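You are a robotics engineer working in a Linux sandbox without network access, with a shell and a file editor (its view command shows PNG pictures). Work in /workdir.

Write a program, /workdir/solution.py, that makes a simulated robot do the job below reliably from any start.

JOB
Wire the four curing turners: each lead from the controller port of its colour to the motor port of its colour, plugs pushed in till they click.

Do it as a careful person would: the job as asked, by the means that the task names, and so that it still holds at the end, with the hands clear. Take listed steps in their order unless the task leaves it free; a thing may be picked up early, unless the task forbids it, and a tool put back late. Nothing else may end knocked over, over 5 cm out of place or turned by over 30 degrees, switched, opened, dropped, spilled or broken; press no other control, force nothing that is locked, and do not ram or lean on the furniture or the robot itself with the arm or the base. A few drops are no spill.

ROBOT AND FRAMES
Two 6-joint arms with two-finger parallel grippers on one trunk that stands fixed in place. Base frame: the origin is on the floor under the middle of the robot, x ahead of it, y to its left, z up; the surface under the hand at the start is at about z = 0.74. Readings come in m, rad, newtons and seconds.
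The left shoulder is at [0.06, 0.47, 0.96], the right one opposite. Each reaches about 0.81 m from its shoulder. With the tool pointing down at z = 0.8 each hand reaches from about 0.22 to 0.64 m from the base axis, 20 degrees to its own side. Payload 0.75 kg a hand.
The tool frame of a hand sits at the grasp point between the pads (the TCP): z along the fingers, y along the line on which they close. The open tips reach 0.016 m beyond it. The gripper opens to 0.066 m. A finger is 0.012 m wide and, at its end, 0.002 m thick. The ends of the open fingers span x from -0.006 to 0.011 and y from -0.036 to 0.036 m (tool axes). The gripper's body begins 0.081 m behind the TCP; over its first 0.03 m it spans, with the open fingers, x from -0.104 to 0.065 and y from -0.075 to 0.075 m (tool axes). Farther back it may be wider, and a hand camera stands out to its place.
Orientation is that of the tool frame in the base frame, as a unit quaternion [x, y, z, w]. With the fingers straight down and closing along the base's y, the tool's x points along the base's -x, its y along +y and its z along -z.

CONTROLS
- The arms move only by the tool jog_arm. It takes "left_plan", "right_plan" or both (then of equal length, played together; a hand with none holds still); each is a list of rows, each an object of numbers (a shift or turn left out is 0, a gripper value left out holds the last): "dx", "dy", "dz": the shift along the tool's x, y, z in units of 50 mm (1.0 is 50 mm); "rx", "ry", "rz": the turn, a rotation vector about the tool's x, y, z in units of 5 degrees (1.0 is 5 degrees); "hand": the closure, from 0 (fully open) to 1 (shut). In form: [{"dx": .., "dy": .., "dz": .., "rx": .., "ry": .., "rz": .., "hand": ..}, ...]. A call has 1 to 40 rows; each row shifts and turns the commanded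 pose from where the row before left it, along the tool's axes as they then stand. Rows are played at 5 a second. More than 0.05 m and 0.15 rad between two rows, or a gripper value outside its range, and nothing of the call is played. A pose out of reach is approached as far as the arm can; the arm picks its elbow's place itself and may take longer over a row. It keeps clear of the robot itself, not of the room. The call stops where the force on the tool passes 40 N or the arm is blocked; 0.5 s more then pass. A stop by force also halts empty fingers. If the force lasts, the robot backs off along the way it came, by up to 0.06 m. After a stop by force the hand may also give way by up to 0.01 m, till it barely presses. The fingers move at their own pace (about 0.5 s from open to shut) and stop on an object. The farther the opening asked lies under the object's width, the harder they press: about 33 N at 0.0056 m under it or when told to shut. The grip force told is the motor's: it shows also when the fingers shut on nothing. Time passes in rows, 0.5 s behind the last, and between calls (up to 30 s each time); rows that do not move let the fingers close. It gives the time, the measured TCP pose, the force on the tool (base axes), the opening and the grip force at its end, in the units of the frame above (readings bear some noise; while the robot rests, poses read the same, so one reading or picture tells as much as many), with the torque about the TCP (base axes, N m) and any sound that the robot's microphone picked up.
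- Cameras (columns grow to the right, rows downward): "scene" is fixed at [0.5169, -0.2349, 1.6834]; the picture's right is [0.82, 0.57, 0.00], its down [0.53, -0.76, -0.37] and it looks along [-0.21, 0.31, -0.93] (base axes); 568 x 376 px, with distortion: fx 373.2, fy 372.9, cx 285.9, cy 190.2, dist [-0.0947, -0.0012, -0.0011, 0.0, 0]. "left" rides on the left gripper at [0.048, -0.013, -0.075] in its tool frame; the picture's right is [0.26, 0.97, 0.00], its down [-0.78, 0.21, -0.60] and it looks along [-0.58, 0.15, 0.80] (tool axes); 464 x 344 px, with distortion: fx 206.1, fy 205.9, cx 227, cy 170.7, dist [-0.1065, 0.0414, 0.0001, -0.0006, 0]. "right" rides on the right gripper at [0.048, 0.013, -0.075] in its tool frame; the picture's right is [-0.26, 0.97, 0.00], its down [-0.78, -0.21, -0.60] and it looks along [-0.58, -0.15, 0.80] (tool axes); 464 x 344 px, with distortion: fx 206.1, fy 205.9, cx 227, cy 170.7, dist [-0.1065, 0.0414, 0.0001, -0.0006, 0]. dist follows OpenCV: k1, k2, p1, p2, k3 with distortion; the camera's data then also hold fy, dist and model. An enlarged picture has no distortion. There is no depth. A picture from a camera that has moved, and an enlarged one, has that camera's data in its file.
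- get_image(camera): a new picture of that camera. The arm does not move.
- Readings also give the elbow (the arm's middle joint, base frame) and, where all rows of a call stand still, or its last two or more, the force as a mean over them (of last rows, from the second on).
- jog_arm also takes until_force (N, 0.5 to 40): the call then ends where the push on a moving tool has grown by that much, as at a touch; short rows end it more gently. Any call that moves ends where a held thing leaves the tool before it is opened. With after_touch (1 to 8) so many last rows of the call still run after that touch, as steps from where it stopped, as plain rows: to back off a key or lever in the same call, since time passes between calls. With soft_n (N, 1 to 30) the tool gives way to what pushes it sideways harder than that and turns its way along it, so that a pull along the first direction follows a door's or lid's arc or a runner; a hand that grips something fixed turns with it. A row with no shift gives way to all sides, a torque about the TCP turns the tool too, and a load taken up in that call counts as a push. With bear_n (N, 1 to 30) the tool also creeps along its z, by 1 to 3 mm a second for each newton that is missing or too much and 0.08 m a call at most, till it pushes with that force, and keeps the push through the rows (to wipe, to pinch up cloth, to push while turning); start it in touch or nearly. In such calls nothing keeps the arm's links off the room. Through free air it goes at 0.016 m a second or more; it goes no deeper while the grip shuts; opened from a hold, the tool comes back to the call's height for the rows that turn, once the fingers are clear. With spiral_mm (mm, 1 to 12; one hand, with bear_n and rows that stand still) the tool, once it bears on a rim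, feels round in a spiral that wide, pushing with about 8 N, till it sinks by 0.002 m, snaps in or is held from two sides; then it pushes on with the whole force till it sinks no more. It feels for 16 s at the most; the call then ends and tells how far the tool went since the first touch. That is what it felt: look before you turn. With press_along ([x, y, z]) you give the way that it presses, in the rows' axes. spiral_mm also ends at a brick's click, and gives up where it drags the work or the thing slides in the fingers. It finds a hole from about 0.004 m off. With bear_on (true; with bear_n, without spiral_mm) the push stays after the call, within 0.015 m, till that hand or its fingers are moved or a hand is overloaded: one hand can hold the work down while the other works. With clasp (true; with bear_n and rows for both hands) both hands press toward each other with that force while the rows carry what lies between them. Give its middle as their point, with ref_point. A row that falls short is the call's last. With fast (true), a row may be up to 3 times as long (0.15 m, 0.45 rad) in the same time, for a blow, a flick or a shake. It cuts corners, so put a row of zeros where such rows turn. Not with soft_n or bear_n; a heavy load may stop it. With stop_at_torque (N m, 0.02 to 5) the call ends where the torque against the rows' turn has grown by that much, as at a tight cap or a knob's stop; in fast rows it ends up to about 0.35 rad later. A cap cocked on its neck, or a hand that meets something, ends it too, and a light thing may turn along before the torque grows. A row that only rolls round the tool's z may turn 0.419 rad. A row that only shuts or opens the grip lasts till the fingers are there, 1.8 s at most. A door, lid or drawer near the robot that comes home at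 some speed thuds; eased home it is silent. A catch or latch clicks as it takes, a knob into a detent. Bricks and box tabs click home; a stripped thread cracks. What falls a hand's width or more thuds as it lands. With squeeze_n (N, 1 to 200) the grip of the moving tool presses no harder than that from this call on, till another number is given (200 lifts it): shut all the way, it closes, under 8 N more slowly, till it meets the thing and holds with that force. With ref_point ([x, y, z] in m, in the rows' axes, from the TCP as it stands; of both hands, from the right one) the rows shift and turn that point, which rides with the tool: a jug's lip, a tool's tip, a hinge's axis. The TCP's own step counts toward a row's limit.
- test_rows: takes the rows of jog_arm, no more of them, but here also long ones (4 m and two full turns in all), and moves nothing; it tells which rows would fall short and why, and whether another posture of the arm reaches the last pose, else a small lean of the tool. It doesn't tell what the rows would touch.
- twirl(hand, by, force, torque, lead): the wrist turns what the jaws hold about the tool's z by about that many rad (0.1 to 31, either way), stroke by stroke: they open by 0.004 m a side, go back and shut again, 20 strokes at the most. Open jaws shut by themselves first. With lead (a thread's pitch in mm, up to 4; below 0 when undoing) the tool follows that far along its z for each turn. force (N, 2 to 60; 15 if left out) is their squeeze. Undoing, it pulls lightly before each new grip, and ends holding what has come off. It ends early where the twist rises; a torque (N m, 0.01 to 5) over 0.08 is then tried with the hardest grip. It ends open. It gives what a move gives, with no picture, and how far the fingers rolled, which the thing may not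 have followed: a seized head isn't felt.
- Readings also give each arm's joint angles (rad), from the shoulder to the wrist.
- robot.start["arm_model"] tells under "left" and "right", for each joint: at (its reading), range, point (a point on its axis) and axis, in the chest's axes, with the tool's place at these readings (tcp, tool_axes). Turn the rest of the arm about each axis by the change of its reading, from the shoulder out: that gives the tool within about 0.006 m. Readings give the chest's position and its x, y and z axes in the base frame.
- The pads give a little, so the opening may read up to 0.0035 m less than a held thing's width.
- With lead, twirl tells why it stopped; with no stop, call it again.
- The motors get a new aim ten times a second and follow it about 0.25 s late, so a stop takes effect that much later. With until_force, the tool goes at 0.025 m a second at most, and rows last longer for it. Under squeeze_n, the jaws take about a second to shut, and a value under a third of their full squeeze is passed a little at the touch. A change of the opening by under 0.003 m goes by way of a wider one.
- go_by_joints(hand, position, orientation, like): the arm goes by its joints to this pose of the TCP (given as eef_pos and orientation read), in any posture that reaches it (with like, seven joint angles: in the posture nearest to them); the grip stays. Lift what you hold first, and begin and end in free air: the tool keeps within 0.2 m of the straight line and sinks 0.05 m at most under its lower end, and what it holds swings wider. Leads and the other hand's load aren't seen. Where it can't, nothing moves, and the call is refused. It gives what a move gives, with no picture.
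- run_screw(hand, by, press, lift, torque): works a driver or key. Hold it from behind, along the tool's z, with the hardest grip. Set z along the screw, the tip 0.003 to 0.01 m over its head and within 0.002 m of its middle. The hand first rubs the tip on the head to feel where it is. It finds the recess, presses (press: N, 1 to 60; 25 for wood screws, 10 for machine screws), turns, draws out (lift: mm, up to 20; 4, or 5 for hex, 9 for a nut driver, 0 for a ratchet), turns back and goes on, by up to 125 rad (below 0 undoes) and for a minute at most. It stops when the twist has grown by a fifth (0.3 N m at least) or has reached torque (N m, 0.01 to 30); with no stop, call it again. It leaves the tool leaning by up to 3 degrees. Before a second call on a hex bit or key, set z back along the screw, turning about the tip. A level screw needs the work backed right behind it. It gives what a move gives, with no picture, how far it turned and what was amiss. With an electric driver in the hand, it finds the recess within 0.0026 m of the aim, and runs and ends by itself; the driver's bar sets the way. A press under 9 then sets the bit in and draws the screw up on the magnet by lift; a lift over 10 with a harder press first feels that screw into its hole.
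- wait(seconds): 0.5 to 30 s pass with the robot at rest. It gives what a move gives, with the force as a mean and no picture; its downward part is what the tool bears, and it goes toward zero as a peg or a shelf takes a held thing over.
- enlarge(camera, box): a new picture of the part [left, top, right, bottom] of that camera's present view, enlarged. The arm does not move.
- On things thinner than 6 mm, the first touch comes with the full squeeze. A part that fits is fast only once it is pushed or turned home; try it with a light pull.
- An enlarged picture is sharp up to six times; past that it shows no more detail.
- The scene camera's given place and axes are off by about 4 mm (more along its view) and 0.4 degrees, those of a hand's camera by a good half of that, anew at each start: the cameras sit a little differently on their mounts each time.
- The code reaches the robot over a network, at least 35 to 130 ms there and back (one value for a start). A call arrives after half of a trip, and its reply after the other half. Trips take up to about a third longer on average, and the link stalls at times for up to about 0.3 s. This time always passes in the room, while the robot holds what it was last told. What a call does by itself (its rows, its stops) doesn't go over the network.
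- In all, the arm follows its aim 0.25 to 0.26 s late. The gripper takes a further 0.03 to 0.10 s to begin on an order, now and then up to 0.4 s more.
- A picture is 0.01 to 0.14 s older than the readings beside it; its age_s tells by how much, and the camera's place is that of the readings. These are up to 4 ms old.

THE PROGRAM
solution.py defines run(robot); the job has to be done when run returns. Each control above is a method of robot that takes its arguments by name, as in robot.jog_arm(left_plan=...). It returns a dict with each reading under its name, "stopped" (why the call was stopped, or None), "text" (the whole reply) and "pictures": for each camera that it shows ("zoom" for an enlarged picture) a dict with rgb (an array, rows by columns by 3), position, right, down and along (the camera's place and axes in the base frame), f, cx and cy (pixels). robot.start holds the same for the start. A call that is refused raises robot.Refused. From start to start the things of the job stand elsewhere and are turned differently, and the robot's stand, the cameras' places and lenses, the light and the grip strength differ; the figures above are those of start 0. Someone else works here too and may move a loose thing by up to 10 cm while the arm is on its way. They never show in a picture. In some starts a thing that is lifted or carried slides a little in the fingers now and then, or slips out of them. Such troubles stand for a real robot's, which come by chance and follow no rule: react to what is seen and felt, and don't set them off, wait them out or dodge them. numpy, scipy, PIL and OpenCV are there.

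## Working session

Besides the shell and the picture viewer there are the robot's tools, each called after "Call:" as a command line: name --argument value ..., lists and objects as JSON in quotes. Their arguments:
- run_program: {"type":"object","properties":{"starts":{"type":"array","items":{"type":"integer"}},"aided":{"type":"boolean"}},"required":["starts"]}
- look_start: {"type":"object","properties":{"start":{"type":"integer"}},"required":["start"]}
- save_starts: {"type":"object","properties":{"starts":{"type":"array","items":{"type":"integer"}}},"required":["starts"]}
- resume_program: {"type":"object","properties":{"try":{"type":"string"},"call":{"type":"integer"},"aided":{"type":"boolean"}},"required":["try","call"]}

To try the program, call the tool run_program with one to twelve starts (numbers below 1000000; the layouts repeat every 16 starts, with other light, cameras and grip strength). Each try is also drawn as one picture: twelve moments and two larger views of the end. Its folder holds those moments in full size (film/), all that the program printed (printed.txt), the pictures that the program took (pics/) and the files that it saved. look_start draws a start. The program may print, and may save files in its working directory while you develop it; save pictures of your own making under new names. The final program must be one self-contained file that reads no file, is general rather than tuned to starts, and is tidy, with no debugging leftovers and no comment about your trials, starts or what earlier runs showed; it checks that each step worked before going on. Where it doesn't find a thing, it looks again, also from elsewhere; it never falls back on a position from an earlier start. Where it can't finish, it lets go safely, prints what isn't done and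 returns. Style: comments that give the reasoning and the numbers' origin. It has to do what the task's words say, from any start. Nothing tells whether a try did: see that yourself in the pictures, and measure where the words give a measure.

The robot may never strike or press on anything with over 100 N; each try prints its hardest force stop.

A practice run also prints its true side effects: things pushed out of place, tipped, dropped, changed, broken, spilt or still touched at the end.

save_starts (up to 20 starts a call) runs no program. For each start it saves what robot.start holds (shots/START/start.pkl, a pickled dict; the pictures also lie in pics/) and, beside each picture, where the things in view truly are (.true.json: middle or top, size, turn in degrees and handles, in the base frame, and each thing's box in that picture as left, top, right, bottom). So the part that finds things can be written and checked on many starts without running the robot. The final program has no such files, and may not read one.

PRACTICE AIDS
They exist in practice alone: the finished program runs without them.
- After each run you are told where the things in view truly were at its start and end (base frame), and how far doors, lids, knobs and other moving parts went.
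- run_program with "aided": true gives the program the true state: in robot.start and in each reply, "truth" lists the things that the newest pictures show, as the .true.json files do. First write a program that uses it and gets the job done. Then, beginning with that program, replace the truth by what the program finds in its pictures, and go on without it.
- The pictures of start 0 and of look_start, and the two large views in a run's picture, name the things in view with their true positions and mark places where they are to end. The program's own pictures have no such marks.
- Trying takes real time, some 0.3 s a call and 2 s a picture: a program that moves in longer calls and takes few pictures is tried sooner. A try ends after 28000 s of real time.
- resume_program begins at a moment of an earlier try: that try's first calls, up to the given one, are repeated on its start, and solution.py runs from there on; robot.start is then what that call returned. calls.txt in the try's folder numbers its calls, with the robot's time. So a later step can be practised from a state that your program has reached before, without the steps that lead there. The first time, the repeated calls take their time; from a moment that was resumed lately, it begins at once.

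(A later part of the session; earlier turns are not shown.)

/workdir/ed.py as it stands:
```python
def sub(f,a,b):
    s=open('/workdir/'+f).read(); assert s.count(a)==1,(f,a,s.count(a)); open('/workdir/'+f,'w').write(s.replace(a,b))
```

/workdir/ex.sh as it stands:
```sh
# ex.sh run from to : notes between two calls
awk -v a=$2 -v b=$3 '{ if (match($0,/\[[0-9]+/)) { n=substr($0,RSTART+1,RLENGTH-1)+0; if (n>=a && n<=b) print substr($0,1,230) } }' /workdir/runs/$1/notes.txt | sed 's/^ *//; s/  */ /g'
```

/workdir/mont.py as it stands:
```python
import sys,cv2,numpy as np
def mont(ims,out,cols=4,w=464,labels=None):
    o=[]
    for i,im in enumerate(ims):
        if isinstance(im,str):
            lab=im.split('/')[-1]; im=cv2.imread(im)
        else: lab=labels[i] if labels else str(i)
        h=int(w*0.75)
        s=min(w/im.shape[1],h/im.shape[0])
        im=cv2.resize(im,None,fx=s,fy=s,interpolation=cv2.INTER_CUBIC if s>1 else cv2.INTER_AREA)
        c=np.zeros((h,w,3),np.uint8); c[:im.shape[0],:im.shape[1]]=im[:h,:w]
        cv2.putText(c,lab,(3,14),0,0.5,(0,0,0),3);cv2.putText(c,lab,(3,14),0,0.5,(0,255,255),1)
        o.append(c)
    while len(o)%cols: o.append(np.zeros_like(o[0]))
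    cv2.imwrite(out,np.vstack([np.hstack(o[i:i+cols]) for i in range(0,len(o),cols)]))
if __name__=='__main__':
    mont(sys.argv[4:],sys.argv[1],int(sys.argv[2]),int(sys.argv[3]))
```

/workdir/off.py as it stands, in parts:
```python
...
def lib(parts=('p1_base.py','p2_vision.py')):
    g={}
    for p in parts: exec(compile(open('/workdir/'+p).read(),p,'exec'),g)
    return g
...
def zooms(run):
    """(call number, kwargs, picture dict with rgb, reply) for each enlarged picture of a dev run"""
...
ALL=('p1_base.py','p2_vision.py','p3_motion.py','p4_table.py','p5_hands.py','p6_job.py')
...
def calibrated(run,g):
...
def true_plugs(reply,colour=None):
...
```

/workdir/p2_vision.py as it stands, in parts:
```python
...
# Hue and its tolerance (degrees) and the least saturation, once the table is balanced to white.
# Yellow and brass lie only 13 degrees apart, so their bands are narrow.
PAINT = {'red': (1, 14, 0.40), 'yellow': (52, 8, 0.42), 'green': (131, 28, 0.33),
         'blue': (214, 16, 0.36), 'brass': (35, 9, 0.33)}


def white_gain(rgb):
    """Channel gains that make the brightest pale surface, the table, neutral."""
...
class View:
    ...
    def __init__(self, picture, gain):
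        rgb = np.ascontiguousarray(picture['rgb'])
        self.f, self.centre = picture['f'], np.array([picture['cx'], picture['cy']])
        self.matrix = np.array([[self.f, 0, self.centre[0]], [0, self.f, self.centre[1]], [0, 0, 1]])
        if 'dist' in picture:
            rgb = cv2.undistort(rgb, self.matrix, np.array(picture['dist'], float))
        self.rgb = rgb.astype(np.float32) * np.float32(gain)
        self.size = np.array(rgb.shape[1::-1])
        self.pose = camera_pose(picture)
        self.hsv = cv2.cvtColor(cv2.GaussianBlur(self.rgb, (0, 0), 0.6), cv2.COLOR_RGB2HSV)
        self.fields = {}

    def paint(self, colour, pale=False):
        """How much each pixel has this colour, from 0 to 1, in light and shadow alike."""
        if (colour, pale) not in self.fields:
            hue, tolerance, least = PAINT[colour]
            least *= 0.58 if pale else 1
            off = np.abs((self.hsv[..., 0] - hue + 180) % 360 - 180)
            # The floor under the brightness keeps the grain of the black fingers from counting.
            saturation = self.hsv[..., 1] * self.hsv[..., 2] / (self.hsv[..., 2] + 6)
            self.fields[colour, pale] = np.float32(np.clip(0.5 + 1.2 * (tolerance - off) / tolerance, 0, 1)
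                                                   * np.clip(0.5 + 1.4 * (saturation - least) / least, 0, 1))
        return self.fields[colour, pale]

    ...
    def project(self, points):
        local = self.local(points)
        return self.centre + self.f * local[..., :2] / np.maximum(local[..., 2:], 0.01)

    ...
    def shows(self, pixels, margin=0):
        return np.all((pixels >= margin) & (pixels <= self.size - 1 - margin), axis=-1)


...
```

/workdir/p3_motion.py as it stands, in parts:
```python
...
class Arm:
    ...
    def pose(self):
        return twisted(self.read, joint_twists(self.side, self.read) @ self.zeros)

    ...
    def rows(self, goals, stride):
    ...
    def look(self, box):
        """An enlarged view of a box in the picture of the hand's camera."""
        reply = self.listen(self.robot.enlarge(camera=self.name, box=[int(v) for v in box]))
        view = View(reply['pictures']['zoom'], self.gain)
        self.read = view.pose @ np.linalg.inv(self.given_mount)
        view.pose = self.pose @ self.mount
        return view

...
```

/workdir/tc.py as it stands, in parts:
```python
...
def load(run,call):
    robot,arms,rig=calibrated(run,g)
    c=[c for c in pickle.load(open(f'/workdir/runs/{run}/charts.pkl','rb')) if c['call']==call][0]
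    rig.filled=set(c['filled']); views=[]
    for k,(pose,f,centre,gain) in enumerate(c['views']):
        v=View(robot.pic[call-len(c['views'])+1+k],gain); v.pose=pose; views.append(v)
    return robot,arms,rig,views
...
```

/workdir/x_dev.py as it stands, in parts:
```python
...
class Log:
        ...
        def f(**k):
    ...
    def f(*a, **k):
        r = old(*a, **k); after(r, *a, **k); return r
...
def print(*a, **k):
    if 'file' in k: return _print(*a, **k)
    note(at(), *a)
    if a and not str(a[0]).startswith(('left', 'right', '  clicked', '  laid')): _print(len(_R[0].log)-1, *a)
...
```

View /workdir/v/c1.png

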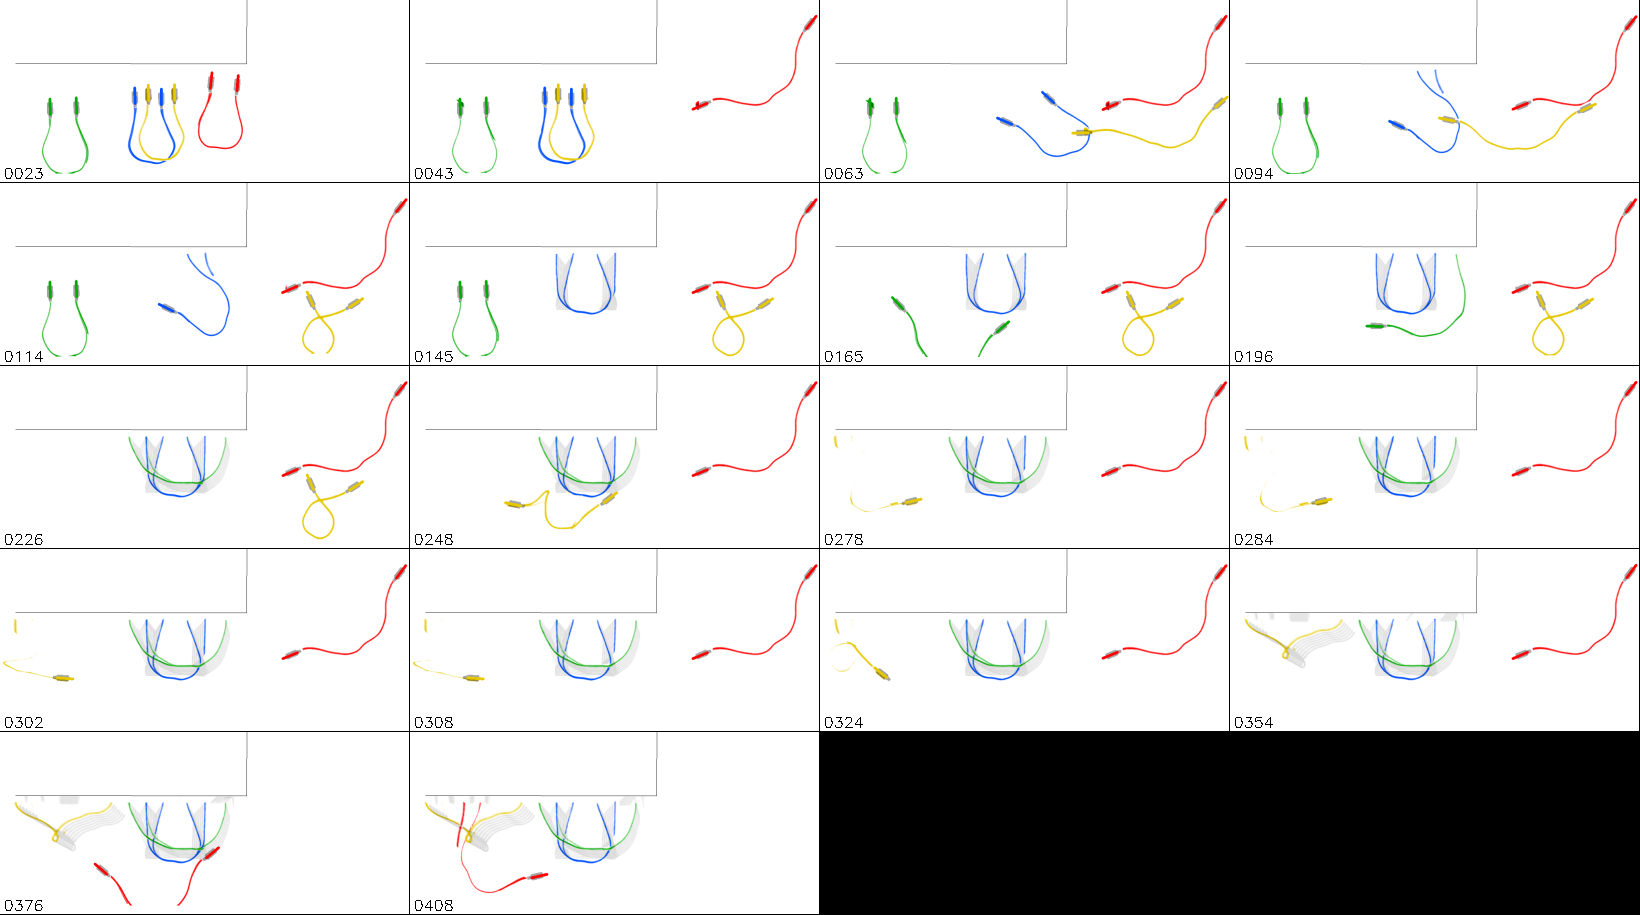

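View /workdir/v/c2.png

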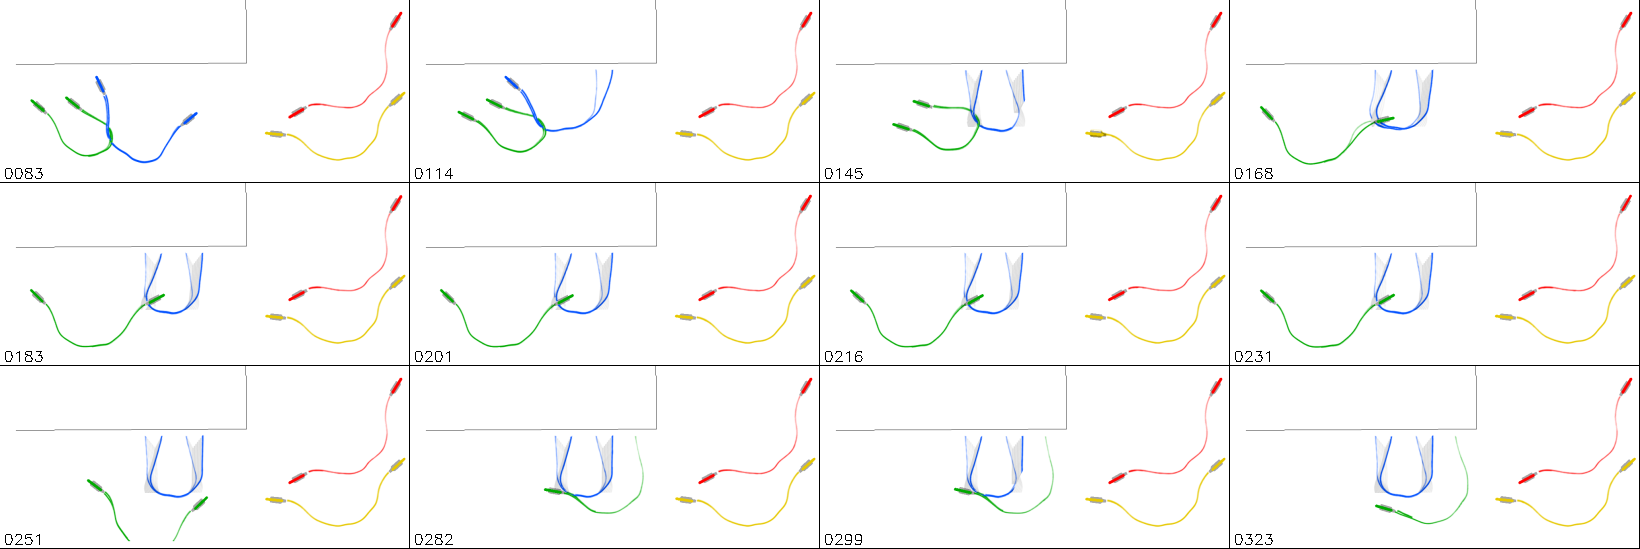

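```bash
cd /workdir && bash ex.sh 025_start136 274 330 | cut -c1-170; cat pv.py; cat off.py | head -60
```

```text
[274 p77] clicked into the motor
[278 p80] chart y -181,99,0 h-76 0.89; r -105,-403,-1 h113 1.00; r 99,-675,-0 h-38 1.00
[278 p80] left hand takes the yellow plug to the controller
[280 p81] chart 
[280 p81] the yellow plug is not where it was seen
[280 p81] grasp planned 0.0 cable 0.0 share 0.89 at 332,124,747 h-76 -> None
[284 p84] chart y -180,100,0 h-78 0.86; r -105,-404,-1 h112 1.00; r 100,-675,-1 h-38 0.99
[284 p84] left hand takes the yellow plug to the controller
[286 p85] chart 
[288 p86] chart 
[288 p86] grasp planned 2.0 cable 0.0 share 0.86 at 332,124,747 h-78 -> 3.7 cable 0.02 open 0.016 roll 0 at 324,171,747 h-78
[293 p86] feel_down above -1.1 off [-0.2 -1. ]
[302 p89] chart y -165,171,-1 h-94 0.63; r -105,-404,-1 h112 1.00; r 99,-675,-0 h-37 1.00
[302 p89] left hand takes the yellow plug to the controller
[304 p90] chart 
[304 p90] the yellow plug is not where it was seen
[304 p90] grasp planned 0.0 cable 0.0 share 0.63 at 347,195,746 h-94 -> None
[308 p93] chart y -165,170,-1 h-93 0.60; r -105,-404,-1 h112 1.00; r 100,-675,-0 h-38 1.00
[308 p93] left hand takes the yellow plug to the controller
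[310 p94] chart 
[312 p95] chart 
[312 p95] grasp planned 2.0 cable 0.0 share 0.60 at 347,195,747 h-93 -> 3.9 cable 0.02 open 0.016 roll 0 at 341,241,747 h-83
[316 p95] feel_down above -0.5 off [ 0.2 -2.5]
[318 p95] no hold on the yellow cable
[324 p98] chart y -155,173,-1 h51 0.73; r -105,-404,-1 h112 0.99; r 99,-675,-0 h-38 1.00
[324 p98] left hand takes the yellow plug to the controller
[326 p99] chart y -158,173,-0 h-130 0.94
[326 p99] grasp planned 2.0 cable 0.0 share 0.73 at 358,197,747 h51 -> 2.0 cable 0.0 open 0.028 roll 0 at 357,200,747 h-130
[330 p99] feel_down above -1.7 off [-0.9 -0.3]
# pv.py run cols width p1 p2 ... : montage of the run's pictures by their p-number in notes.txt -> v/a.png
import sys,glob
from mont import mont
fs=sorted(glob.glob(f'/workdir/runs/{sys.argv[1]}/pics/*_zoom.png'),key=lambda f:int(f.split('/')[-1].split('_')[0]))
mont([fs[int(n)-1] for n in sys.argv[4:]],'/workdir/v/a.png',int(sys.argv[2]),int(sys.argv[3]))
import pickle,glob,json,sys
def lib(parts=('p1_base.py','p2_vision.py')):
    g={}
    for p in parts: exec(compile(open('/workdir/'+p).read(),p,'exec'),g)
    return g
def pics(run):
    log=pickle.load(open(f'/workdir/runs/{run}/log.pkl','rb'))
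    return [(e[1],e[2],list(e[3]['pictures'].values())[0],e[3].get('truth'),e[4] if len(e)>4 else None) for e in log if e[0]=='pic']

def zooms(run):
    """(call number, kwargs, picture dict with rgb, reply) for each enlarged picture of a dev run"""
    import numpy as np
    from PIL import Image
    log=pickle.load(open(f'/workdir/runs/{run}/log.pkl','rb'))
    fs=sorted(glob.glob(f'/workdir/runs/{run}/pics/*_zoom.png'),key=lambda f:int(f.split('/')[-1].split('_')[0]))
    es=[(i,e) for i,e in enumerate(log) if e[0]=='enlarge']
    return log,[(i,e[1],dict(e[2]['pictures']['zoom'],rgb=np.array(Image.open(f).convert('RGB'))),e[2]) for (i,e),f in zip(es,fs)]

ALL=('p1_base.py','p2_vision.py','p3_motion.py','p4_table.py','p5_hands.py','p6_job.py')
class Fake:
    """Hands out the recorded replies of a dev run in order (or from .at)."""
    def __init__(s,run):
        s.log,Z=zooms(run); s.start=s.log[0][2]; s.at=1; s.pic={i:p for i,k,p,r in Z}
    def reply(s,**k):
        r=dict(s.log[s.at][2])
        if s.at in s.pic: r['pictures']={'zoom':s.pic[s.at]}
        s.at+=1; return r
    jog_arm=enlarge=reply
def calibrated(run,g):
    import os,numpy as np
    robot=Fake(run); arms={n:g['Arm'](robot,n) for n in g['SIDE']}
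    f=f'/workdir/runs/{run}/cal.pkl'
    if not os.path.exists(f):
        S=[]
        for i,(n,k,r) in enumerate(robot.log):
            if n=='enlarge':
                if k['box'][1]!=5: break
                arm=arms[k['camera']]; robot.at=i; view=arm.look([0]*4)
                for name,pose in g['find_ports'](view).items():
                    S.append(g['Sighting'](arm,arm.read,name,(view.project(g['carry'](pose,g['PORT_MARKS']))-view.centre)/view.f))
        ports=g['calibrate'](arms,S)
        pickle.dump((ports,{n:(a.zeros,a.mount) for n,a in arms.items()}),open(f,'wb'))
    ports,c=pickle.load(open(f,'rb'))
    for n,a in arms.items(): a.zeros,a.mount=c[n]
    return robot,arms,g['Rig'](ports)
def true_plugs(reply,colour=None):
    import numpy as np
    o=[]
    for x in reply.get('truth') or []:
        if x['name'].endswith('plug') and (colour is None or x['name'].startswith(colour)):
            h=np.radians(x['yaw']+90); t=np.radians(x['tilt'])
            o.append((x['name'].split()[0],np.array(x['centre']),np.array([np.cos(h)*np.sin(t),np.sin(h)*np.sin(t),-np.cos(t)])))
    return o
```

```bash
cd /workdir && python3 pv.py 025_start136 3 1500 78 81 90 94 99 100 && cat > /tmp/h.py <<'E'
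import sys; sys.path.insert(0,'/workdir')
from off import *
import numpy as np, cv2
np.set_printoptions(suppress=True,precision=2,linewidth=200)
g=lib(ALL)
run='025_start136'
log,Z=zooms(run)
for h in ('left','right'): print(h,g['white_gain'](log[0][2]['pictures'][h]['rgb']))
for n in (3,4,78,81,90,94,99,100):
    i,k,p,r=Z[n-1]
    gain=g['white_gain'](log[0][2]['pictures'][k['camera']]['rgb'])
    v=g['View'](p,gain)
    m=(v.hsv[...,0]>25)&(v.hsv[...,0]<75)&(v.hsv[...,1]>0.4)&(v.hsv[...,2]>60)
    print(n,k['camera'],'own gain',g['white_gain'](p['rgb']),'hue hist',np.histogram(v.hsv[...,0][m],np.arange(26,72,3))[0])
E
python3 /tmp/h.py
```

```text
left [0.95 1.   1.05]
right [0.96 1.   1.04]
3 left own gain [0.9  0.99 1.15] hue hist [  125  2012 13373 14730  3853  1725  1474  1357  1981  4800 12490  1991   426    40    25]
4 left own gain [0.96 1.   1.05] hue hist [  26   30  124  426  328  187  448 2001 5452 2207  457  178  161   19    0]
78 left own gain [0.94 0.99 1.08] hue hist [  54   76  555 2125  780  397  696 1342  445  129  178  353  896  225    0]
81 left own gain [0.93 1.   1.09] hue hist [   0    0    0    0    1   32  536 1707  696  379  377  299 2102   32    0]
90 left own gain [0.92 0.99 1.1 ] hue hist [   0    0    0    0    0   22  555 3080 1126 1147 1125  892 3796  471    0]
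94 left own gain [0.92 1.   1.09] hue hist [   0    0    0    0    0   29  661 3664 1569 1414  717  396 3590  232    0]
99 left own gain [0.93 1.   1.09] hue hist [  0   0   0   0   0  73 379 223 221 791 522 101 275  44   0]
100 left own gain [0.91 0.99 1.13] hue hist [   0    0    0    2   43  430 6203 8028  351    0    0    0    0    0    0]
```

View /workdir/v/a.png

```text
read_image /workdir/v/a.png failed: ret.returncode=1, ret.stderr=b'convert: the picture is 4500x2250 pixels; each side may be at most 4096\n'
```

```bash
cd /workdir && python3 pv.py 025_start136 3 500 78 81 90 94 99 100
```

```text
(no output)
```

View /workdir/v/a.png

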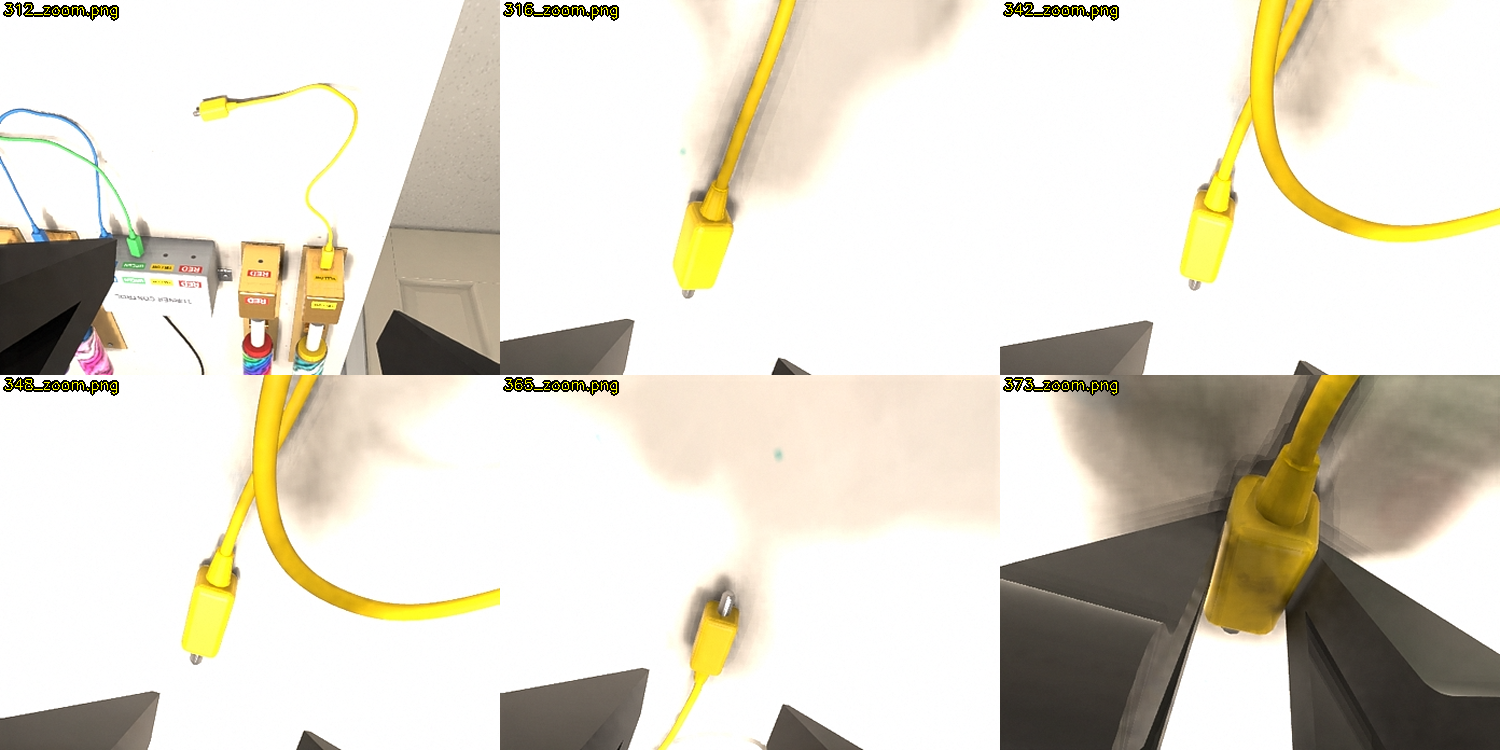

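```bash
cd /workdir && cat > /tmp/h2.py <<'E'
import sys; sys.path.insert(0,'/workdir')
from off import *
import numpy as np, cv2, os, pickle
from multiprocessing import Pool
g=lib(ALL)
def job(run):
    out=[]
    try: robot,arms,rig=calibrated(run,g)
    except Exception as e: return out
    for i in sorted(robot.pic):
        n,k,r=robot.log[i]
        arm=arms[k['camera']]; p=robot.pic[i]; robot.at=i
        view=arm.look([0]*4)
        if arm.pose[2,3]<0.83: continue
        raw=p['rgb']
        for c,ctr,ax in true_plugs(r):
            if ctr[2]>0.75: continue
            pts=np.array([ctr+ax*s+[0,0,0.004] for s in (-0.006,0,0.006)])
            px=view.project(pts)
            if not view.shows(px,6).all(): continue
            v=np.median([raw[int(y)-1:int(y)+2,int(x)-1:int(x)+2].reshape(-1,3) for x,y in px],axis=(0,1))
            pa=float(np.median(g['sample'](view.paint(c),px[None])))
            out.append((run,k['camera'],i,c,v,arm.gain,pa,(raw.min(2)>250).mean()))
    return out
if __name__=='__main__':
    runs=[os.path.basename(r) for r in sorted(glob.glob('/workdir/runs/02[2-5]_*'))]
    with Pool(os.cpu_count()) as P: R=sum(P.map(job,runs),[])
    pickle.dump(R,open('/tmp/hue.pkl','wb')); print(len(R))
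E
nproc; time python3 /tmp/h2.py; cat > /tmp/h3.py <<'E'
import pickle,numpy as np,cv2,collections
R=pickle.load(open('/tmp/hue.pkl','rb'))
im=np.full((800,1500,3),255,np.uint8)
col=dict(red=(0,0,255),yellow=(0,170,200),green=(0,160,0),blue=(255,60,0))
for h in range(-30,250,10):
    x=int((h+30)*5.3); cv2.line(im,(x,0),(x,800),(225,225,225)); cv2.putText(im,str(h),(x,12),0,0.4,(0,0,0))
for s in range(0,11): cv2.line(im,(0,s*38+15),(1500,s*38+15),(225,225,225)); cv2.putText(im,str(1-s/10)[:3],(0,s*38+15),0,0.4,(0,0,0))
for run,cam,i,c,v,gain,pa,clip in R:
    h,s,val=cv2.cvtColor(np.float32(v*gain)[None,None],cv2.COLOR_RGB2HSV)[0,0]
    x=int(((h+30)%360)*5.3)
    cv2.circle(im,(x,int(15+380*(1-s))),1,col[c],-1)
    cv2.circle(im,(x,int(410+380*(1-v.max()/255))),1,col[c],-1)
cv2.imwrite('/workdir/v/a.png',im)
d=collections.defaultdict(list)
for run,cam,i,c,v,gain,pa,clip in R: d[run,cam].append(clip)
o=sorted(((np.percentile(v,90),k) for k,v in d.items()),reverse=True)
for x,k in o[:14]: print(k,round(x,2),{c:(round(float(np.mean([e[6]>0.7 for e in R if e[:2]==k and e[3]==c and e[4].max()>90] or [0])),2)) for c in col})
E
python3 /tmp/h3.py
```

```text
2
6998
('025_start136', 'left') 0.69 {'red': 0.8, 'yellow': 0.06, 'green': 0.94, 'blue': 1.0}
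('023_start112', 'left') 0.03 {'red': 1.0, 'yellow': 0.25, 'green': 1.0, 'blue': 1.0}
('025_start138', 'left') 0.02 {'red': 0.0, 'yellow': 0.45, 'green': 0.8, 'blue': 0.9}
('025_start137', 'right') 0.01 {'red': 0.71, 'yellow': 0.78, 'green': 1.0, 'blue': 1.0}
('023_start113', 'left') 0.0 {'red': 1.0, 'yellow': 0.9, 'green': 1.0, 'blue': 1.0}
('025_start146', 'right') 0.0 {'red': 1.0, 'yellow': 1.0, 'green': 1.0, 'blue': 1.0}
('025_start137', 'left') 0.0 {'red': 0.75, 'yellow': 0.83, 'green': 1.0, 'blue': 1.0}
('025_start141', 'right') 0.0 {'red': 0.64, 'yellow': 0.71, 'green': 1.0, 'blue': 1.0}
('024_start137', 'left') 0.0 {'red': 1.0, 'yellow': 1.0, 'green': 1.0, 'blue': 1.0}
('023_start125', 'right') 0.0 {'red': 0.56, 'yellow': 0.95, 'green': 0.14, 'blue': 0.8}
('025_start141', 'left') 0.0 {'red': 0.8, 'yellow': 0.64, 'green': 0.16, 'blue': 0.17}
('025_start148', 'left') 0.0 {'red': 1.0, 'yellow': 1.0, 'green': 1.0, 'blue': 1.0}
('025_start146', 'left') 0.0 {'red': 1.0, 'yellow': 1.0, 'green': 1.0, 'blue': 1.0}
('023_start116', 'left') 0.0 {'red': 1.0, 'yellow': 0.91, 'green': 1.0, 'blue': 1.0}
real	2m5.849s
user	3m20.959s
sys	0m15.384s
```

View /workdir/v/a.png

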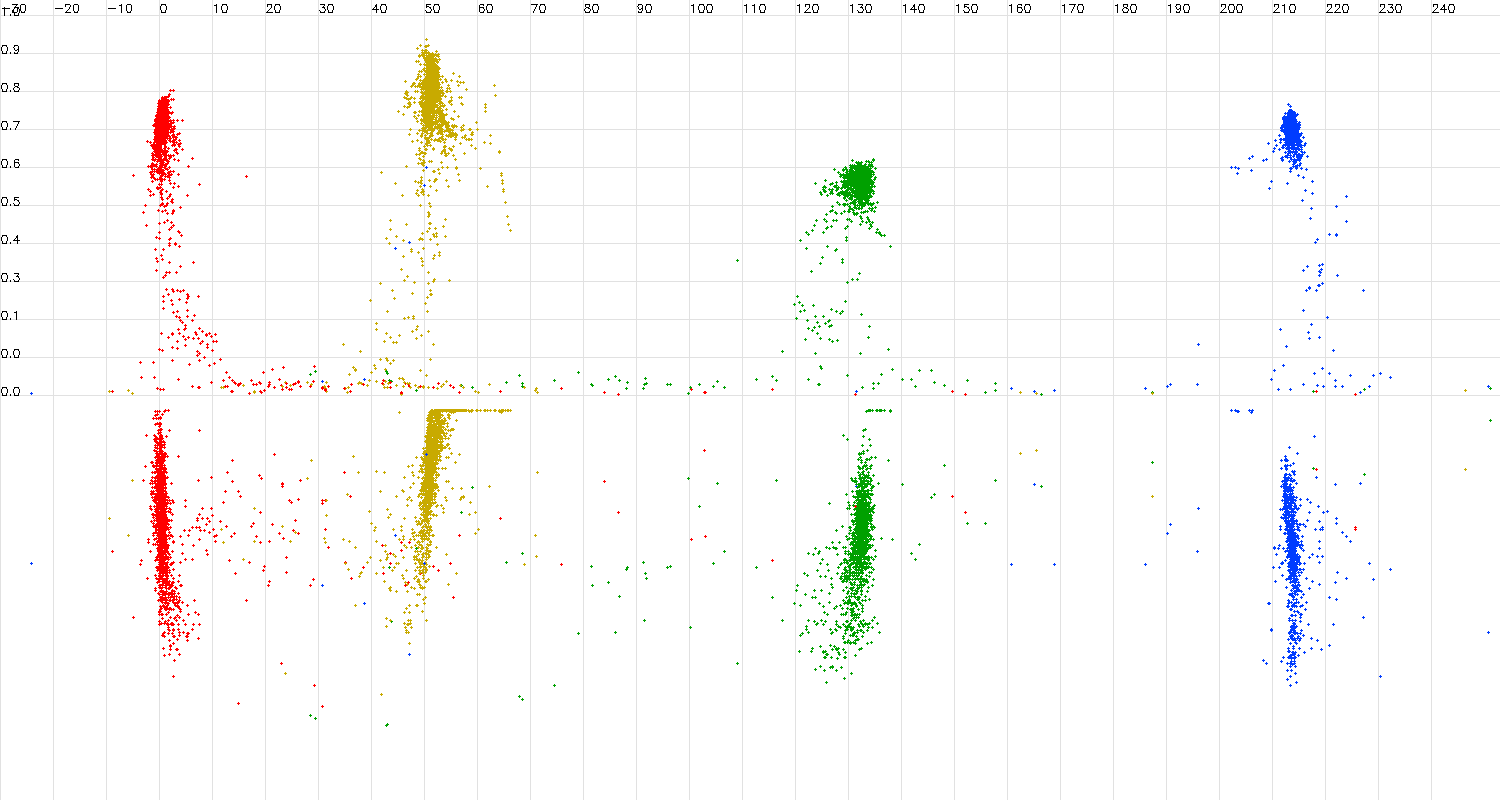

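```bash
cd /workdir && python3 - <<'E'
from ed import sub
sub('p2_vision.py', """         'blue': (214, 16, 0.36), 'brass': (35, 9, 0.33)}
""", """         'blue': (214, 16, 0.36), 'brass': (35, 9, 0.33)}
# Where a picture is overexposed the strongest channel is cut off, and these hues drift by up to so many degrees.
GLARE_DRIFT = {'yellow': (0, 14), 'blue': (-24, 0)}
""")
sub('p2_vision.py', """        self.fields = {}
""", """        self.glare = cv2.GaussianBlur(np.float32(rgb.max(2) >= 250), (0, 0), 0.6)
        self.fields = {}
""")
sub('p2_vision.py', """            off = np.abs((self.hsv[..., 0] - hue + 180) % 360 - 180)
""", """            off = (self.hsv[..., 0] - hue + 180) % 360 - 180
            off = np.abs(off - self.glare * np.clip(off, *GLARE_DRIFT.get(colour, (0, 0))))
""")
E
grep -n "'brass'" p*.py; cat tc.py; ls shots | wc -l
```

```text
p2_vision.py:6:         'blue': (214, 16, 0.36), 'brass': (35, 9, 0.33)}
# tc.py run call... : replays Job.look (ending at this call) and the choice
import sys,re,numpy as np,pickle
from off import *
g=lib(ALL); globals().update(g)
def fmt(T): return f'{T[0,3]*1000:.0f},{T[1,3]*1000:.0f},{T[2,3]*1000:.0f} h{heading_of(T)/DEG:.0f}'
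def load(run,call):
    robot,arms,rig=calibrated(run,g)
    c=[c for c in pickle.load(open(f'/workdir/runs/{run}/charts.pkl','rb')) if c['call']==call][0]
    rig.filled=set(c['filled']); views=[]
    for k,(pose,f,centre,gain) in enumerate(c['views']):
        v=View(robot.pic[call-len(c['views'])+1+k],gain); v.pose=pose; views.append(v)
    return robot,arms,rig,views
if __name__=='__main__':
  import time
  for call in map(int,sys.argv[2:]):
    robot,arms,rig,views=load(sys.argv[1],call); filled=rig.filled; rig.filled=set()
    job=Job(arms,rig); rig.filled=filled; t=time.time()
    chart=job.chart=Chart(views,rig); R=np.linalg.inv(rig.spot(0,0))
    print(call,f'{time.time()-t:.1f}s','; '.join(f'{p.colour[0]} {fmt(R@p.pose)} {p.share:.2f}' for p in chart.plugs))
    for e in sorted(job.errands(),key=lambda e:e[0])[:3]:
        print('  ',e.turn,e.plug.colour,fmt(R@e.plug.pose),e.port,[(a.name[0],(round(float(b.cost),2),b.cable) if (b:=best_grasp(a,e.plug,chart,[])) else None) for a in arms.values()],
              'holds',[round(float(h[0]),1) for h in holds(e.plug,chart)][::2][:12])
    for c in COLOURS:
        if len(rig.free_ports(c))==1: print('   hidden end',c,[fmt(R@p.pose) for p in chart.hidden_end(c,rig.seats(c))])
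22
```

Call:
save_starts --starts '[5000,5001,5002,5003,5004,5005,5006,5007,5008,5009,5010,5011,5012,5013,5014,5015,5016,5017,5018,5019]'

```text
shots/5000: start.pkl, pics/000_scene.true.json, pics/000_right.true.json, pics/000_left.true.json
shots/5001: start.pkl, pics/000_scene.true.json, pics/000_right.true.json, pics/000_left.true.json
shots/5002: start.pkl, pics/000_scene.true.json, pics/000_right.true.json, pics/000_left.true.json
shots/5003: start.pkl, pics/000_scene.true.json, pics/000_right.true.json, pics/000_left.true.json
shots/5004: start.pkl, pics/000_scene.true.json, pics/000_right.true.json, pics/000_left.true.json
shots/5005: start.pkl, pics/000_scene.true.json, pics/000_right.true.json, pics/000_left.true.json
shots/5006: start.pkl, pics/000_scene.true.json, pics/000_right.true.json, pics/000_left.true.json
shots/5007: start.pkl, pics/000_scene.true.json, pics/000_right.true.json, pics/000_left.true.json
shots/5008: start.pkl, pics/000_scene.true.json, pics/000_right.true.json, pics/000_left.true.json
shots/5009: start.pkl, pics/000_scene.true.json, pics/000_right.true.json, pics/000_left.true.json
shots/5010: start.pkl, pics/000_scene.true.json, pics/000_right.true.json, pics/000_left.true.json
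shots/5011: start.pkl, pics/000_scene.true.json, pics/000_right.true.json, pics/000_left.true.json
shots/5012: start.pkl, pics/000_scene.true.json, pics/000_right.true.json, pics/000_left.true.json
shots/5013: start.pkl, pics/000_scene.true.json, pics/000_right.true.json, pics/000_left.true.json
shots/5014: start.pkl, pics/000_scene.true.json, pics/000_right.true.json, pics/000_left.true.json
shots/5015: start.pkl, pics/000_scene.true.json, pics/000_right.true.json, pics/000_left.true.json
shots/5016: start.pkl, pics/000_scene.true.json, pics/000_right.true.json, pics/000_left.true.json
shots/5017: start.pkl, pics/000_scene.true.json, pics/000_right.true.json, pics/000_left.true.json
shots/5018: start.pkl, pics/000_scene.true.json, pics/000_right.true.json, pics/000_left.true.json
shots/5019: start.pkl, pics/000_scene.true.json, pics/000_right.true.json, pics/000_left.true.json
```

Call:
save_starts --starts '[5020,5021,5022,5023,5024,5025,5026,5027,5028,5029,5030,5031,5032,5033,5034,5035,5036,5037,5038,5039]'

```text
shots/5020: start.pkl, pics/000_scene.true.json, pics/000_right.true.json, pics/000_left.true.json
shots/5021: start.pkl, pics/000_scene.true.json, pics/000_right.true.json, pics/000_left.true.json
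shots/5022: start.pkl, pics/000_scene.true.json, pics/000_right.true.json, pics/000_left.true.json
shots/5023: start.pkl, pics/000_scene.true.json, pics/000_right.true.json, pics/000_left.true.json
shots/5024: start.pkl, pics/000_scene.true.json, pics/000_right.true.json, pics/000_left.true.json
shots/5025: start.pkl, pics/000_scene.true.json, pics/000_right.true.json, pics/000_left.true.json
shots/5026: start.pkl, pics/000_scene.true.json, pics/000_right.true.json, pics/000_left.true.json
shots/5027: start.pkl, pics/000_scene.true.json, pics/000_right.true.json, pics/000_left.true.json
shots/5028: start.pkl, pics/000_scene.true.json, pics/000_right.true.json, pics/000_left.true.json
shots/5029: start.pkl, pics/000_scene.true.json, pics/000_right.true.json, pics/000_left.true.json
shots/5030: start.pkl, pics/000_scene.true.json, pics/000_right.true.json, pics/000_left.true.json
shots/5031: start.pkl, pics/000_scene.true.json, pics/000_right.true.json, pics/000_left.true.json
shots/5032: start.pkl, pics/000_scene.true.json, pics/000_right.true.json, pics/000_left.true.json
shots/5033: start.pkl, pics/000_scene.true.json, pics/000_right.true.json, pics/000_left.true.json
shots/5034: start.pkl, pics/000_scene.true.json, pics/000_right.true.json, pics/000_left.true.json
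shots/5035: start.pkl, pics/000_scene.true.json, pics/000_right.true.json, pics/000_left.true.json
shots/5036: start.pkl, pics/000_scene.true.json, pics/000_right.true.json, pics/000_left.true.json
shots/5037: start.pkl, pics/000_scene.true.json, pics/000_right.true.json, pics/000_left.true.json
shots/5038: start.pkl, pics/000_scene.true.json, pics/000_right.true.json, pics/000_left.true.json
shots/5039: start.pkl, pics/000_scene.true.json, pics/000_right.true.json, pics/000_left.true.json
```

Call:
save_starts --starts '[5040,5041,5042,5043,5044,5045,5046,5047,5048,5049,5050,5051,5052,5053,5054,5055,5056,5057,5058,5059]'

```text
shots/5040: start.pkl, pics/000_scene.true.json, pics/000_right.true.json, pics/000_left.true.json
shots/5041: start.pkl, pics/000_scene.true.json, pics/000_right.true.json, pics/000_left.true.json
shots/5042: start.pkl, pics/000_scene.true.json, pics/000_right.true.json, pics/000_left.true.json
shots/5043: start.pkl, pics/000_scene.true.json, pics/000_right.true.json, pics/000_left.true.json
shots/5044: start.pkl, pics/000_scene.true.json, pics/000_right.true.json, pics/000_left.true.json
shots/5045: start.pkl, pics/000_scene.true.json, pics/000_right.true.json, pics/000_left.true.json
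shots/5046: start.pkl, pics/000_scene.true.json, pics/000_right.true.json, pics/000_left.true.json
shots/5047: start.pkl, pics/000_scene.true.json, pics/000_right.true.json, pics/000_left.true.json
shots/5048: start.pkl, pics/000_scene.true.json, pics/000_right.true.json, pics/000_left.true.json
shots/5049: start.pkl, pics/000_scene.true.json, pics/000_right.true.json, pics/000_left.true.json
shots/5050: start.pkl, pics/000_scene.true.json, pics/000_right.true.json, pics/000_left.true.json
shots/5051: start.pkl, pics/000_scene.true.json, pics/000_right.true.json, pics/000_left.true.json
shots/5052: start.pkl, pics/000_scene.true.json, pics/000_right.true.json, pics/000_left.true.json
shots/5053: start.pkl, pics/000_scene.true.json, pics/000_right.true.json, pics/000_left.true.json
shots/5054: start.pkl, pics/000_scene.true.json, pics/000_right.true.json, pics/000_left.true.json
shots/5055: start.pkl, pics/000_scene.true.json, pics/000_right.true.json, pics/000_left.true.json
shots/5056: start.pkl, pics/000_scene.true.json, pics/000_right.true.json, pics/000_left.true.json
shots/5057: start.pkl, pics/000_scene.true.json, pics/000_right.true.json, pics/000_left.true.json
shots/5058: start.pkl, pics/000_scene.true.json, pics/000_right.true.json, pics/000_left.true.json
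shots/5059: start.pkl, pics/000_scene.true.json, pics/000_right.true.json, pics/000_left.true.json
```

Call:
save_starts --starts '[5060,5061,5062,5063,5064,5065,5066,5067,5068,5069,5070,5071,5072,5073,5074,5075,5076,5077,5078,5079]'

```text
shots/5060: start.pkl, pics/000_scene.true.json, pics/000_right.true.json, pics/000_left.true.json
shots/5061: start.pkl, pics/000_scene.true.json, pics/000_right.true.json, pics/000_left.true.json
shots/5062: start.pkl, pics/000_scene.true.json, pics/000_right.true.json, pics/000_left.true.json
shots/5063: start.pkl, pics/000_scene.true.json, pics/000_right.true.json, pics/000_left.true.json
shots/5064: start.pkl, pics/000_scene.true.json, pics/000_right.true.json, pics/000_left.true.json
shots/5065: start.pkl, pics/000_scene.true.json, pics/000_right.true.json, pics/000_left.true.json
shots/5066: start.pkl, pics/000_scene.true.json, pics/000_right.true.json, pics/000_left.true.json
shots/5067: start.pkl, pics/000_scene.true.json, pics/000_right.true.json, pics/000_left.true.json
shots/5068: start.pkl, pics/000_scene.true.json, pics/000_right.true.json, pics/000_left.true.json
shots/5069: start.pkl, pics/000_scene.true.json, pics/000_right.true.json, pics/000_left.true.json
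shots/5070: start.pkl, pics/000_scene.true.json, pics/000_right.true.json, pics/000_left.true.json
shots/5071: start.pkl, pics/000_scene.true.json, pics/000_right.true.json, pics/000_left.true.json
shots/5072: start.pkl, pics/000_scene.true.json, pics/000_right.true.json, pics/000_left.true.json
shots/5073: start.pkl, pics/000_scene.true.json, pics/000_right.true.json, pics/000_left.true.json
shots/5074: start.pkl, pics/000_scene.true.json, pics/000_right.true.json, pics/000_left.true.json
shots/5075: start.pkl, pics/000_scene.true.json, pics/000_right.true.json, pics/000_left.true.json
shots/5076: start.pkl, pics/000_scene.true.json, pics/000_right.true.json, pics/000_left.true.json
shots/5077: start.pkl, pics/000_scene.true.json, pics/000_right.true.json, pics/000_left.true.json
shots/5078: start.pkl, pics/000_scene.true.json, pics/000_right.true.json, pics/000_left.true.json
shots/5079: start.pkl, pics/000_scene.true.json, pics/000_right.true.json, pics/000_left.true.json
```

Call:
save_starts --starts '[5080,5081,5082,5083,5084,5085,5086,5087,5088,5089,5090,5091,5092,5093,5094,5095,5096,5097,5098,5099]'

```text
shots/5080: start.pkl, pics/000_scene.true.json, pics/000_right.true.json, pics/000_left.true.json
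shots/5081: start.pkl, pics/000_scene.true.json, pics/000_right.true.json, pics/000_left.true.json
shots/5082: start.pkl, pics/000_scene.true.json, pics/000_right.true.json, pics/000_left.true.json
shots/5083: start.pkl, pics/000_scene.true.json, pics/000_right.true.json, pics/000_left.true.json
shots/5084: start.pkl, pics/000_scene.true.json, pics/000_right.true.json, pics/000_left.true.json
shots/5085: start.pkl, pics/000_scene.true.json, pics/000_right.true.json, pics/000_left.true.json
shots/5086: start.pkl, pics/000_scene.true.json, pics/000_right.true.json, pics/000_left.true.json
shots/5087: start.pkl, pics/000_scene.true.json, pics/000_right.true.json, pics/000_left.true.json
shots/5088: start.pkl, pics/000_scene.true.json, pics/000_right.true.json, pics/000_left.true.json
shots/5089: start.pkl, pics/000_scene.true.json, pics/000_right.true.json, pics/000_left.true.json
shots/5090: start.pkl, pics/000_scene.true.json, pics/000_right.true.json, pics/000_left.true.json
shots/5091: start.pkl, pics/000_scene.true.json, pics/000_right.true.json, pics/000_left.true.json
shots/5092: start.pkl, pics/000_scene.true.json, pics/000_right.true.json, pics/000_left.true.json
shots/5093: start.pkl, pics/000_scene.true.json, pics/000_right.true.json, pics/000_left.true.json
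shots/5094: start.pkl, pics/000_scene.true.json, pics/000_right.true.json, pics/000_left.true.json
shots/5095: start.pkl, pics/000_scene.true.json, pics/000_right.true.json, pics/000_left.true.json
shots/5096: start.pkl, pics/000_scene.true.json, pics/000_right.true.json, pics/000_left.true.json
shots/5097: start.pkl, pics/000_scene.true.json, pics/000_right.true.json, pics/000_left.true.json
shots/5098: start.pkl, pics/000_scene.true.json, pics/000_right.true.json, pics/000_left.true.json
shots/5099: start.pkl, pics/000_scene.true.json, pics/000_right.true.json, pics/000_left.true.json
```

```bash
cd /workdir && python3 - <<'E'
from ed import sub
sub('p2_vision.py', """# Yellow and brass lie only 13 degrees apart, so their bands are narrow.
PAINT = {'red': (1, 14, 0.40), 'yellow': (52, 8, 0.42), 'green': (131, 28, 0.33),
         'blue': (214, 16, 0.36), 'brass': (35, 9, 0.33)}
""", """# The motors' brass lies only 15 degrees from yellow, so that band is narrow.
PAINT = {'red': (1, 14, 0.40), 'yellow': (52, 8, 0.42), 'green': (131, 28, 0.33), 'blue': (214, 16, 0.36)}
""")
E
cat > /tmp/e.py <<'E'
import sys; sys.path.insert(0,'/workdir')
from off import *
import numpy as np, cv2, os
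np.set_printoptions(suppress=True,precision=2,linewidth=200)
g=lib(ALL); rows=[]
S={os.path.basename(os.path.dirname(f)):pickle.load(open(f,'rb')) for f in glob.glob('/workdir/shots/5???/start.pkl')}
for r in glob.glob('/workdir/runs/02[2-5]_*'): S['r'+r.split('start')[1]]=pickle.load(open(r+'/log.pkl','rb'))[0][2]
for s,st in S.items():
    for h in('left','right'):
        im=st['pictures'][h]['rgb']; gray=cv2.cvtColor(im,cv2.COLOR_RGB2GRAY).astype(np.float32)
        gain=g['white_gain'](im); lap=np.abs(cv2.Laplacian(gray,cv2.CV_32F))
        rows.append((s,h,np.percentile(gray,92),(im.min(2)>=250).mean(),gain[0]/gain[2],gain[1],np.median(lap),np.percentile(lap,99.5)/np.percentile(gray,92)))
pickle.dump(S,open('/tmp/S.pkl','wb'))
for j,n in list(enumerate(['','','white','clipped','r/b','g','grain','sharp']))[2:]:
    o=sorted(rows,key=lambda r:r[j]); f=lambda r:f'{r[0]}{r[1][0]}:{r[j]:.2f}'
    print(n,' '.join(map(f,o[:6])),'.. med',f(o[len(o)//2]),'..',' '.join(map(f,o[-6:])))
E
python3 /tmp/e.py; python3 tc.py 025_start136 278 280 304 310 2>&1 | grep -v holds | cut -c1-150
```

```text
white 5042l:149.00 5041r:157.00 r149r:159.00 5000r:160.00 5068r:164.00 5088r:167.00 .. med 5090l:214.00 .. r112l:254.00 r129l:254.00 5009l:255.00 5009r:255.00 5006l:255.00 r136l:255.00
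clipped 5092l:0.00 5092r:0.00 5058r:0.00 5030l:0.00 5030r:0.00 5048l:0.00 .. med 5023l:0.00 .. 5077l:0.11 r112l:0.11 5006l:0.15 r136l:0.17 5009l:0.19 5009r:0.21
r/b r108l:0.75 r150r:0.77 5070l:0.77 r118l:0.78 r143r:0.78 r131r:0.79 .. med r129l:0.92 .. 5064l:1.03 5086l:1.04 5056l:1.04 r133l:1.05 r130r:1.05 5089r:1.13
g r144l:0.97 r127l:0.97 5033l:0.97 5063l:0.97 5088r:0.97 5008l:0.97 .. med r139r:0.99 .. 5077l:1.01 5006l:1.01 r96l:1.01 r135l:1.01 5026r:1.01 r108l:1.02
grain 5030r:2.00 5068r:2.00 5006r:2.00 5034r:2.00 5045r:2.00 5037r:2.00 .. med 5007r:3.00 .. r138l:3.00 r138r:3.00 r101l:3.00 r101r:3.00 r135l:3.00 r135r:3.00
sharp r132l:0.13 5030r:0.14 r97r:0.14 5034r:0.14 r109l:0.15 5083l:0.15 .. med 5044r:0.37 .. 5028r:0.77 5048r:0.77 5022r:0.78 5090r:0.79 5084r:0.79 5000r:0.86
278 2.5s y -182,98,1 h-77 1.00; r -105,-403,-1 h113 1.00; r 99,-675,-0 h-38 1.00
   hidden end yellow ['-181,100,0 h-80']
280 0.9s y -180,103,4 h-77 0.92
   hidden end yellow []
304 0.7s y -164,176,-0 h-94 1.00
   hidden end yellow ['-152,275,0 h82']
310 0.7s y -164,176,0 h-94 0.99
   hidden end yellow ['-152,275,0 h82']
```

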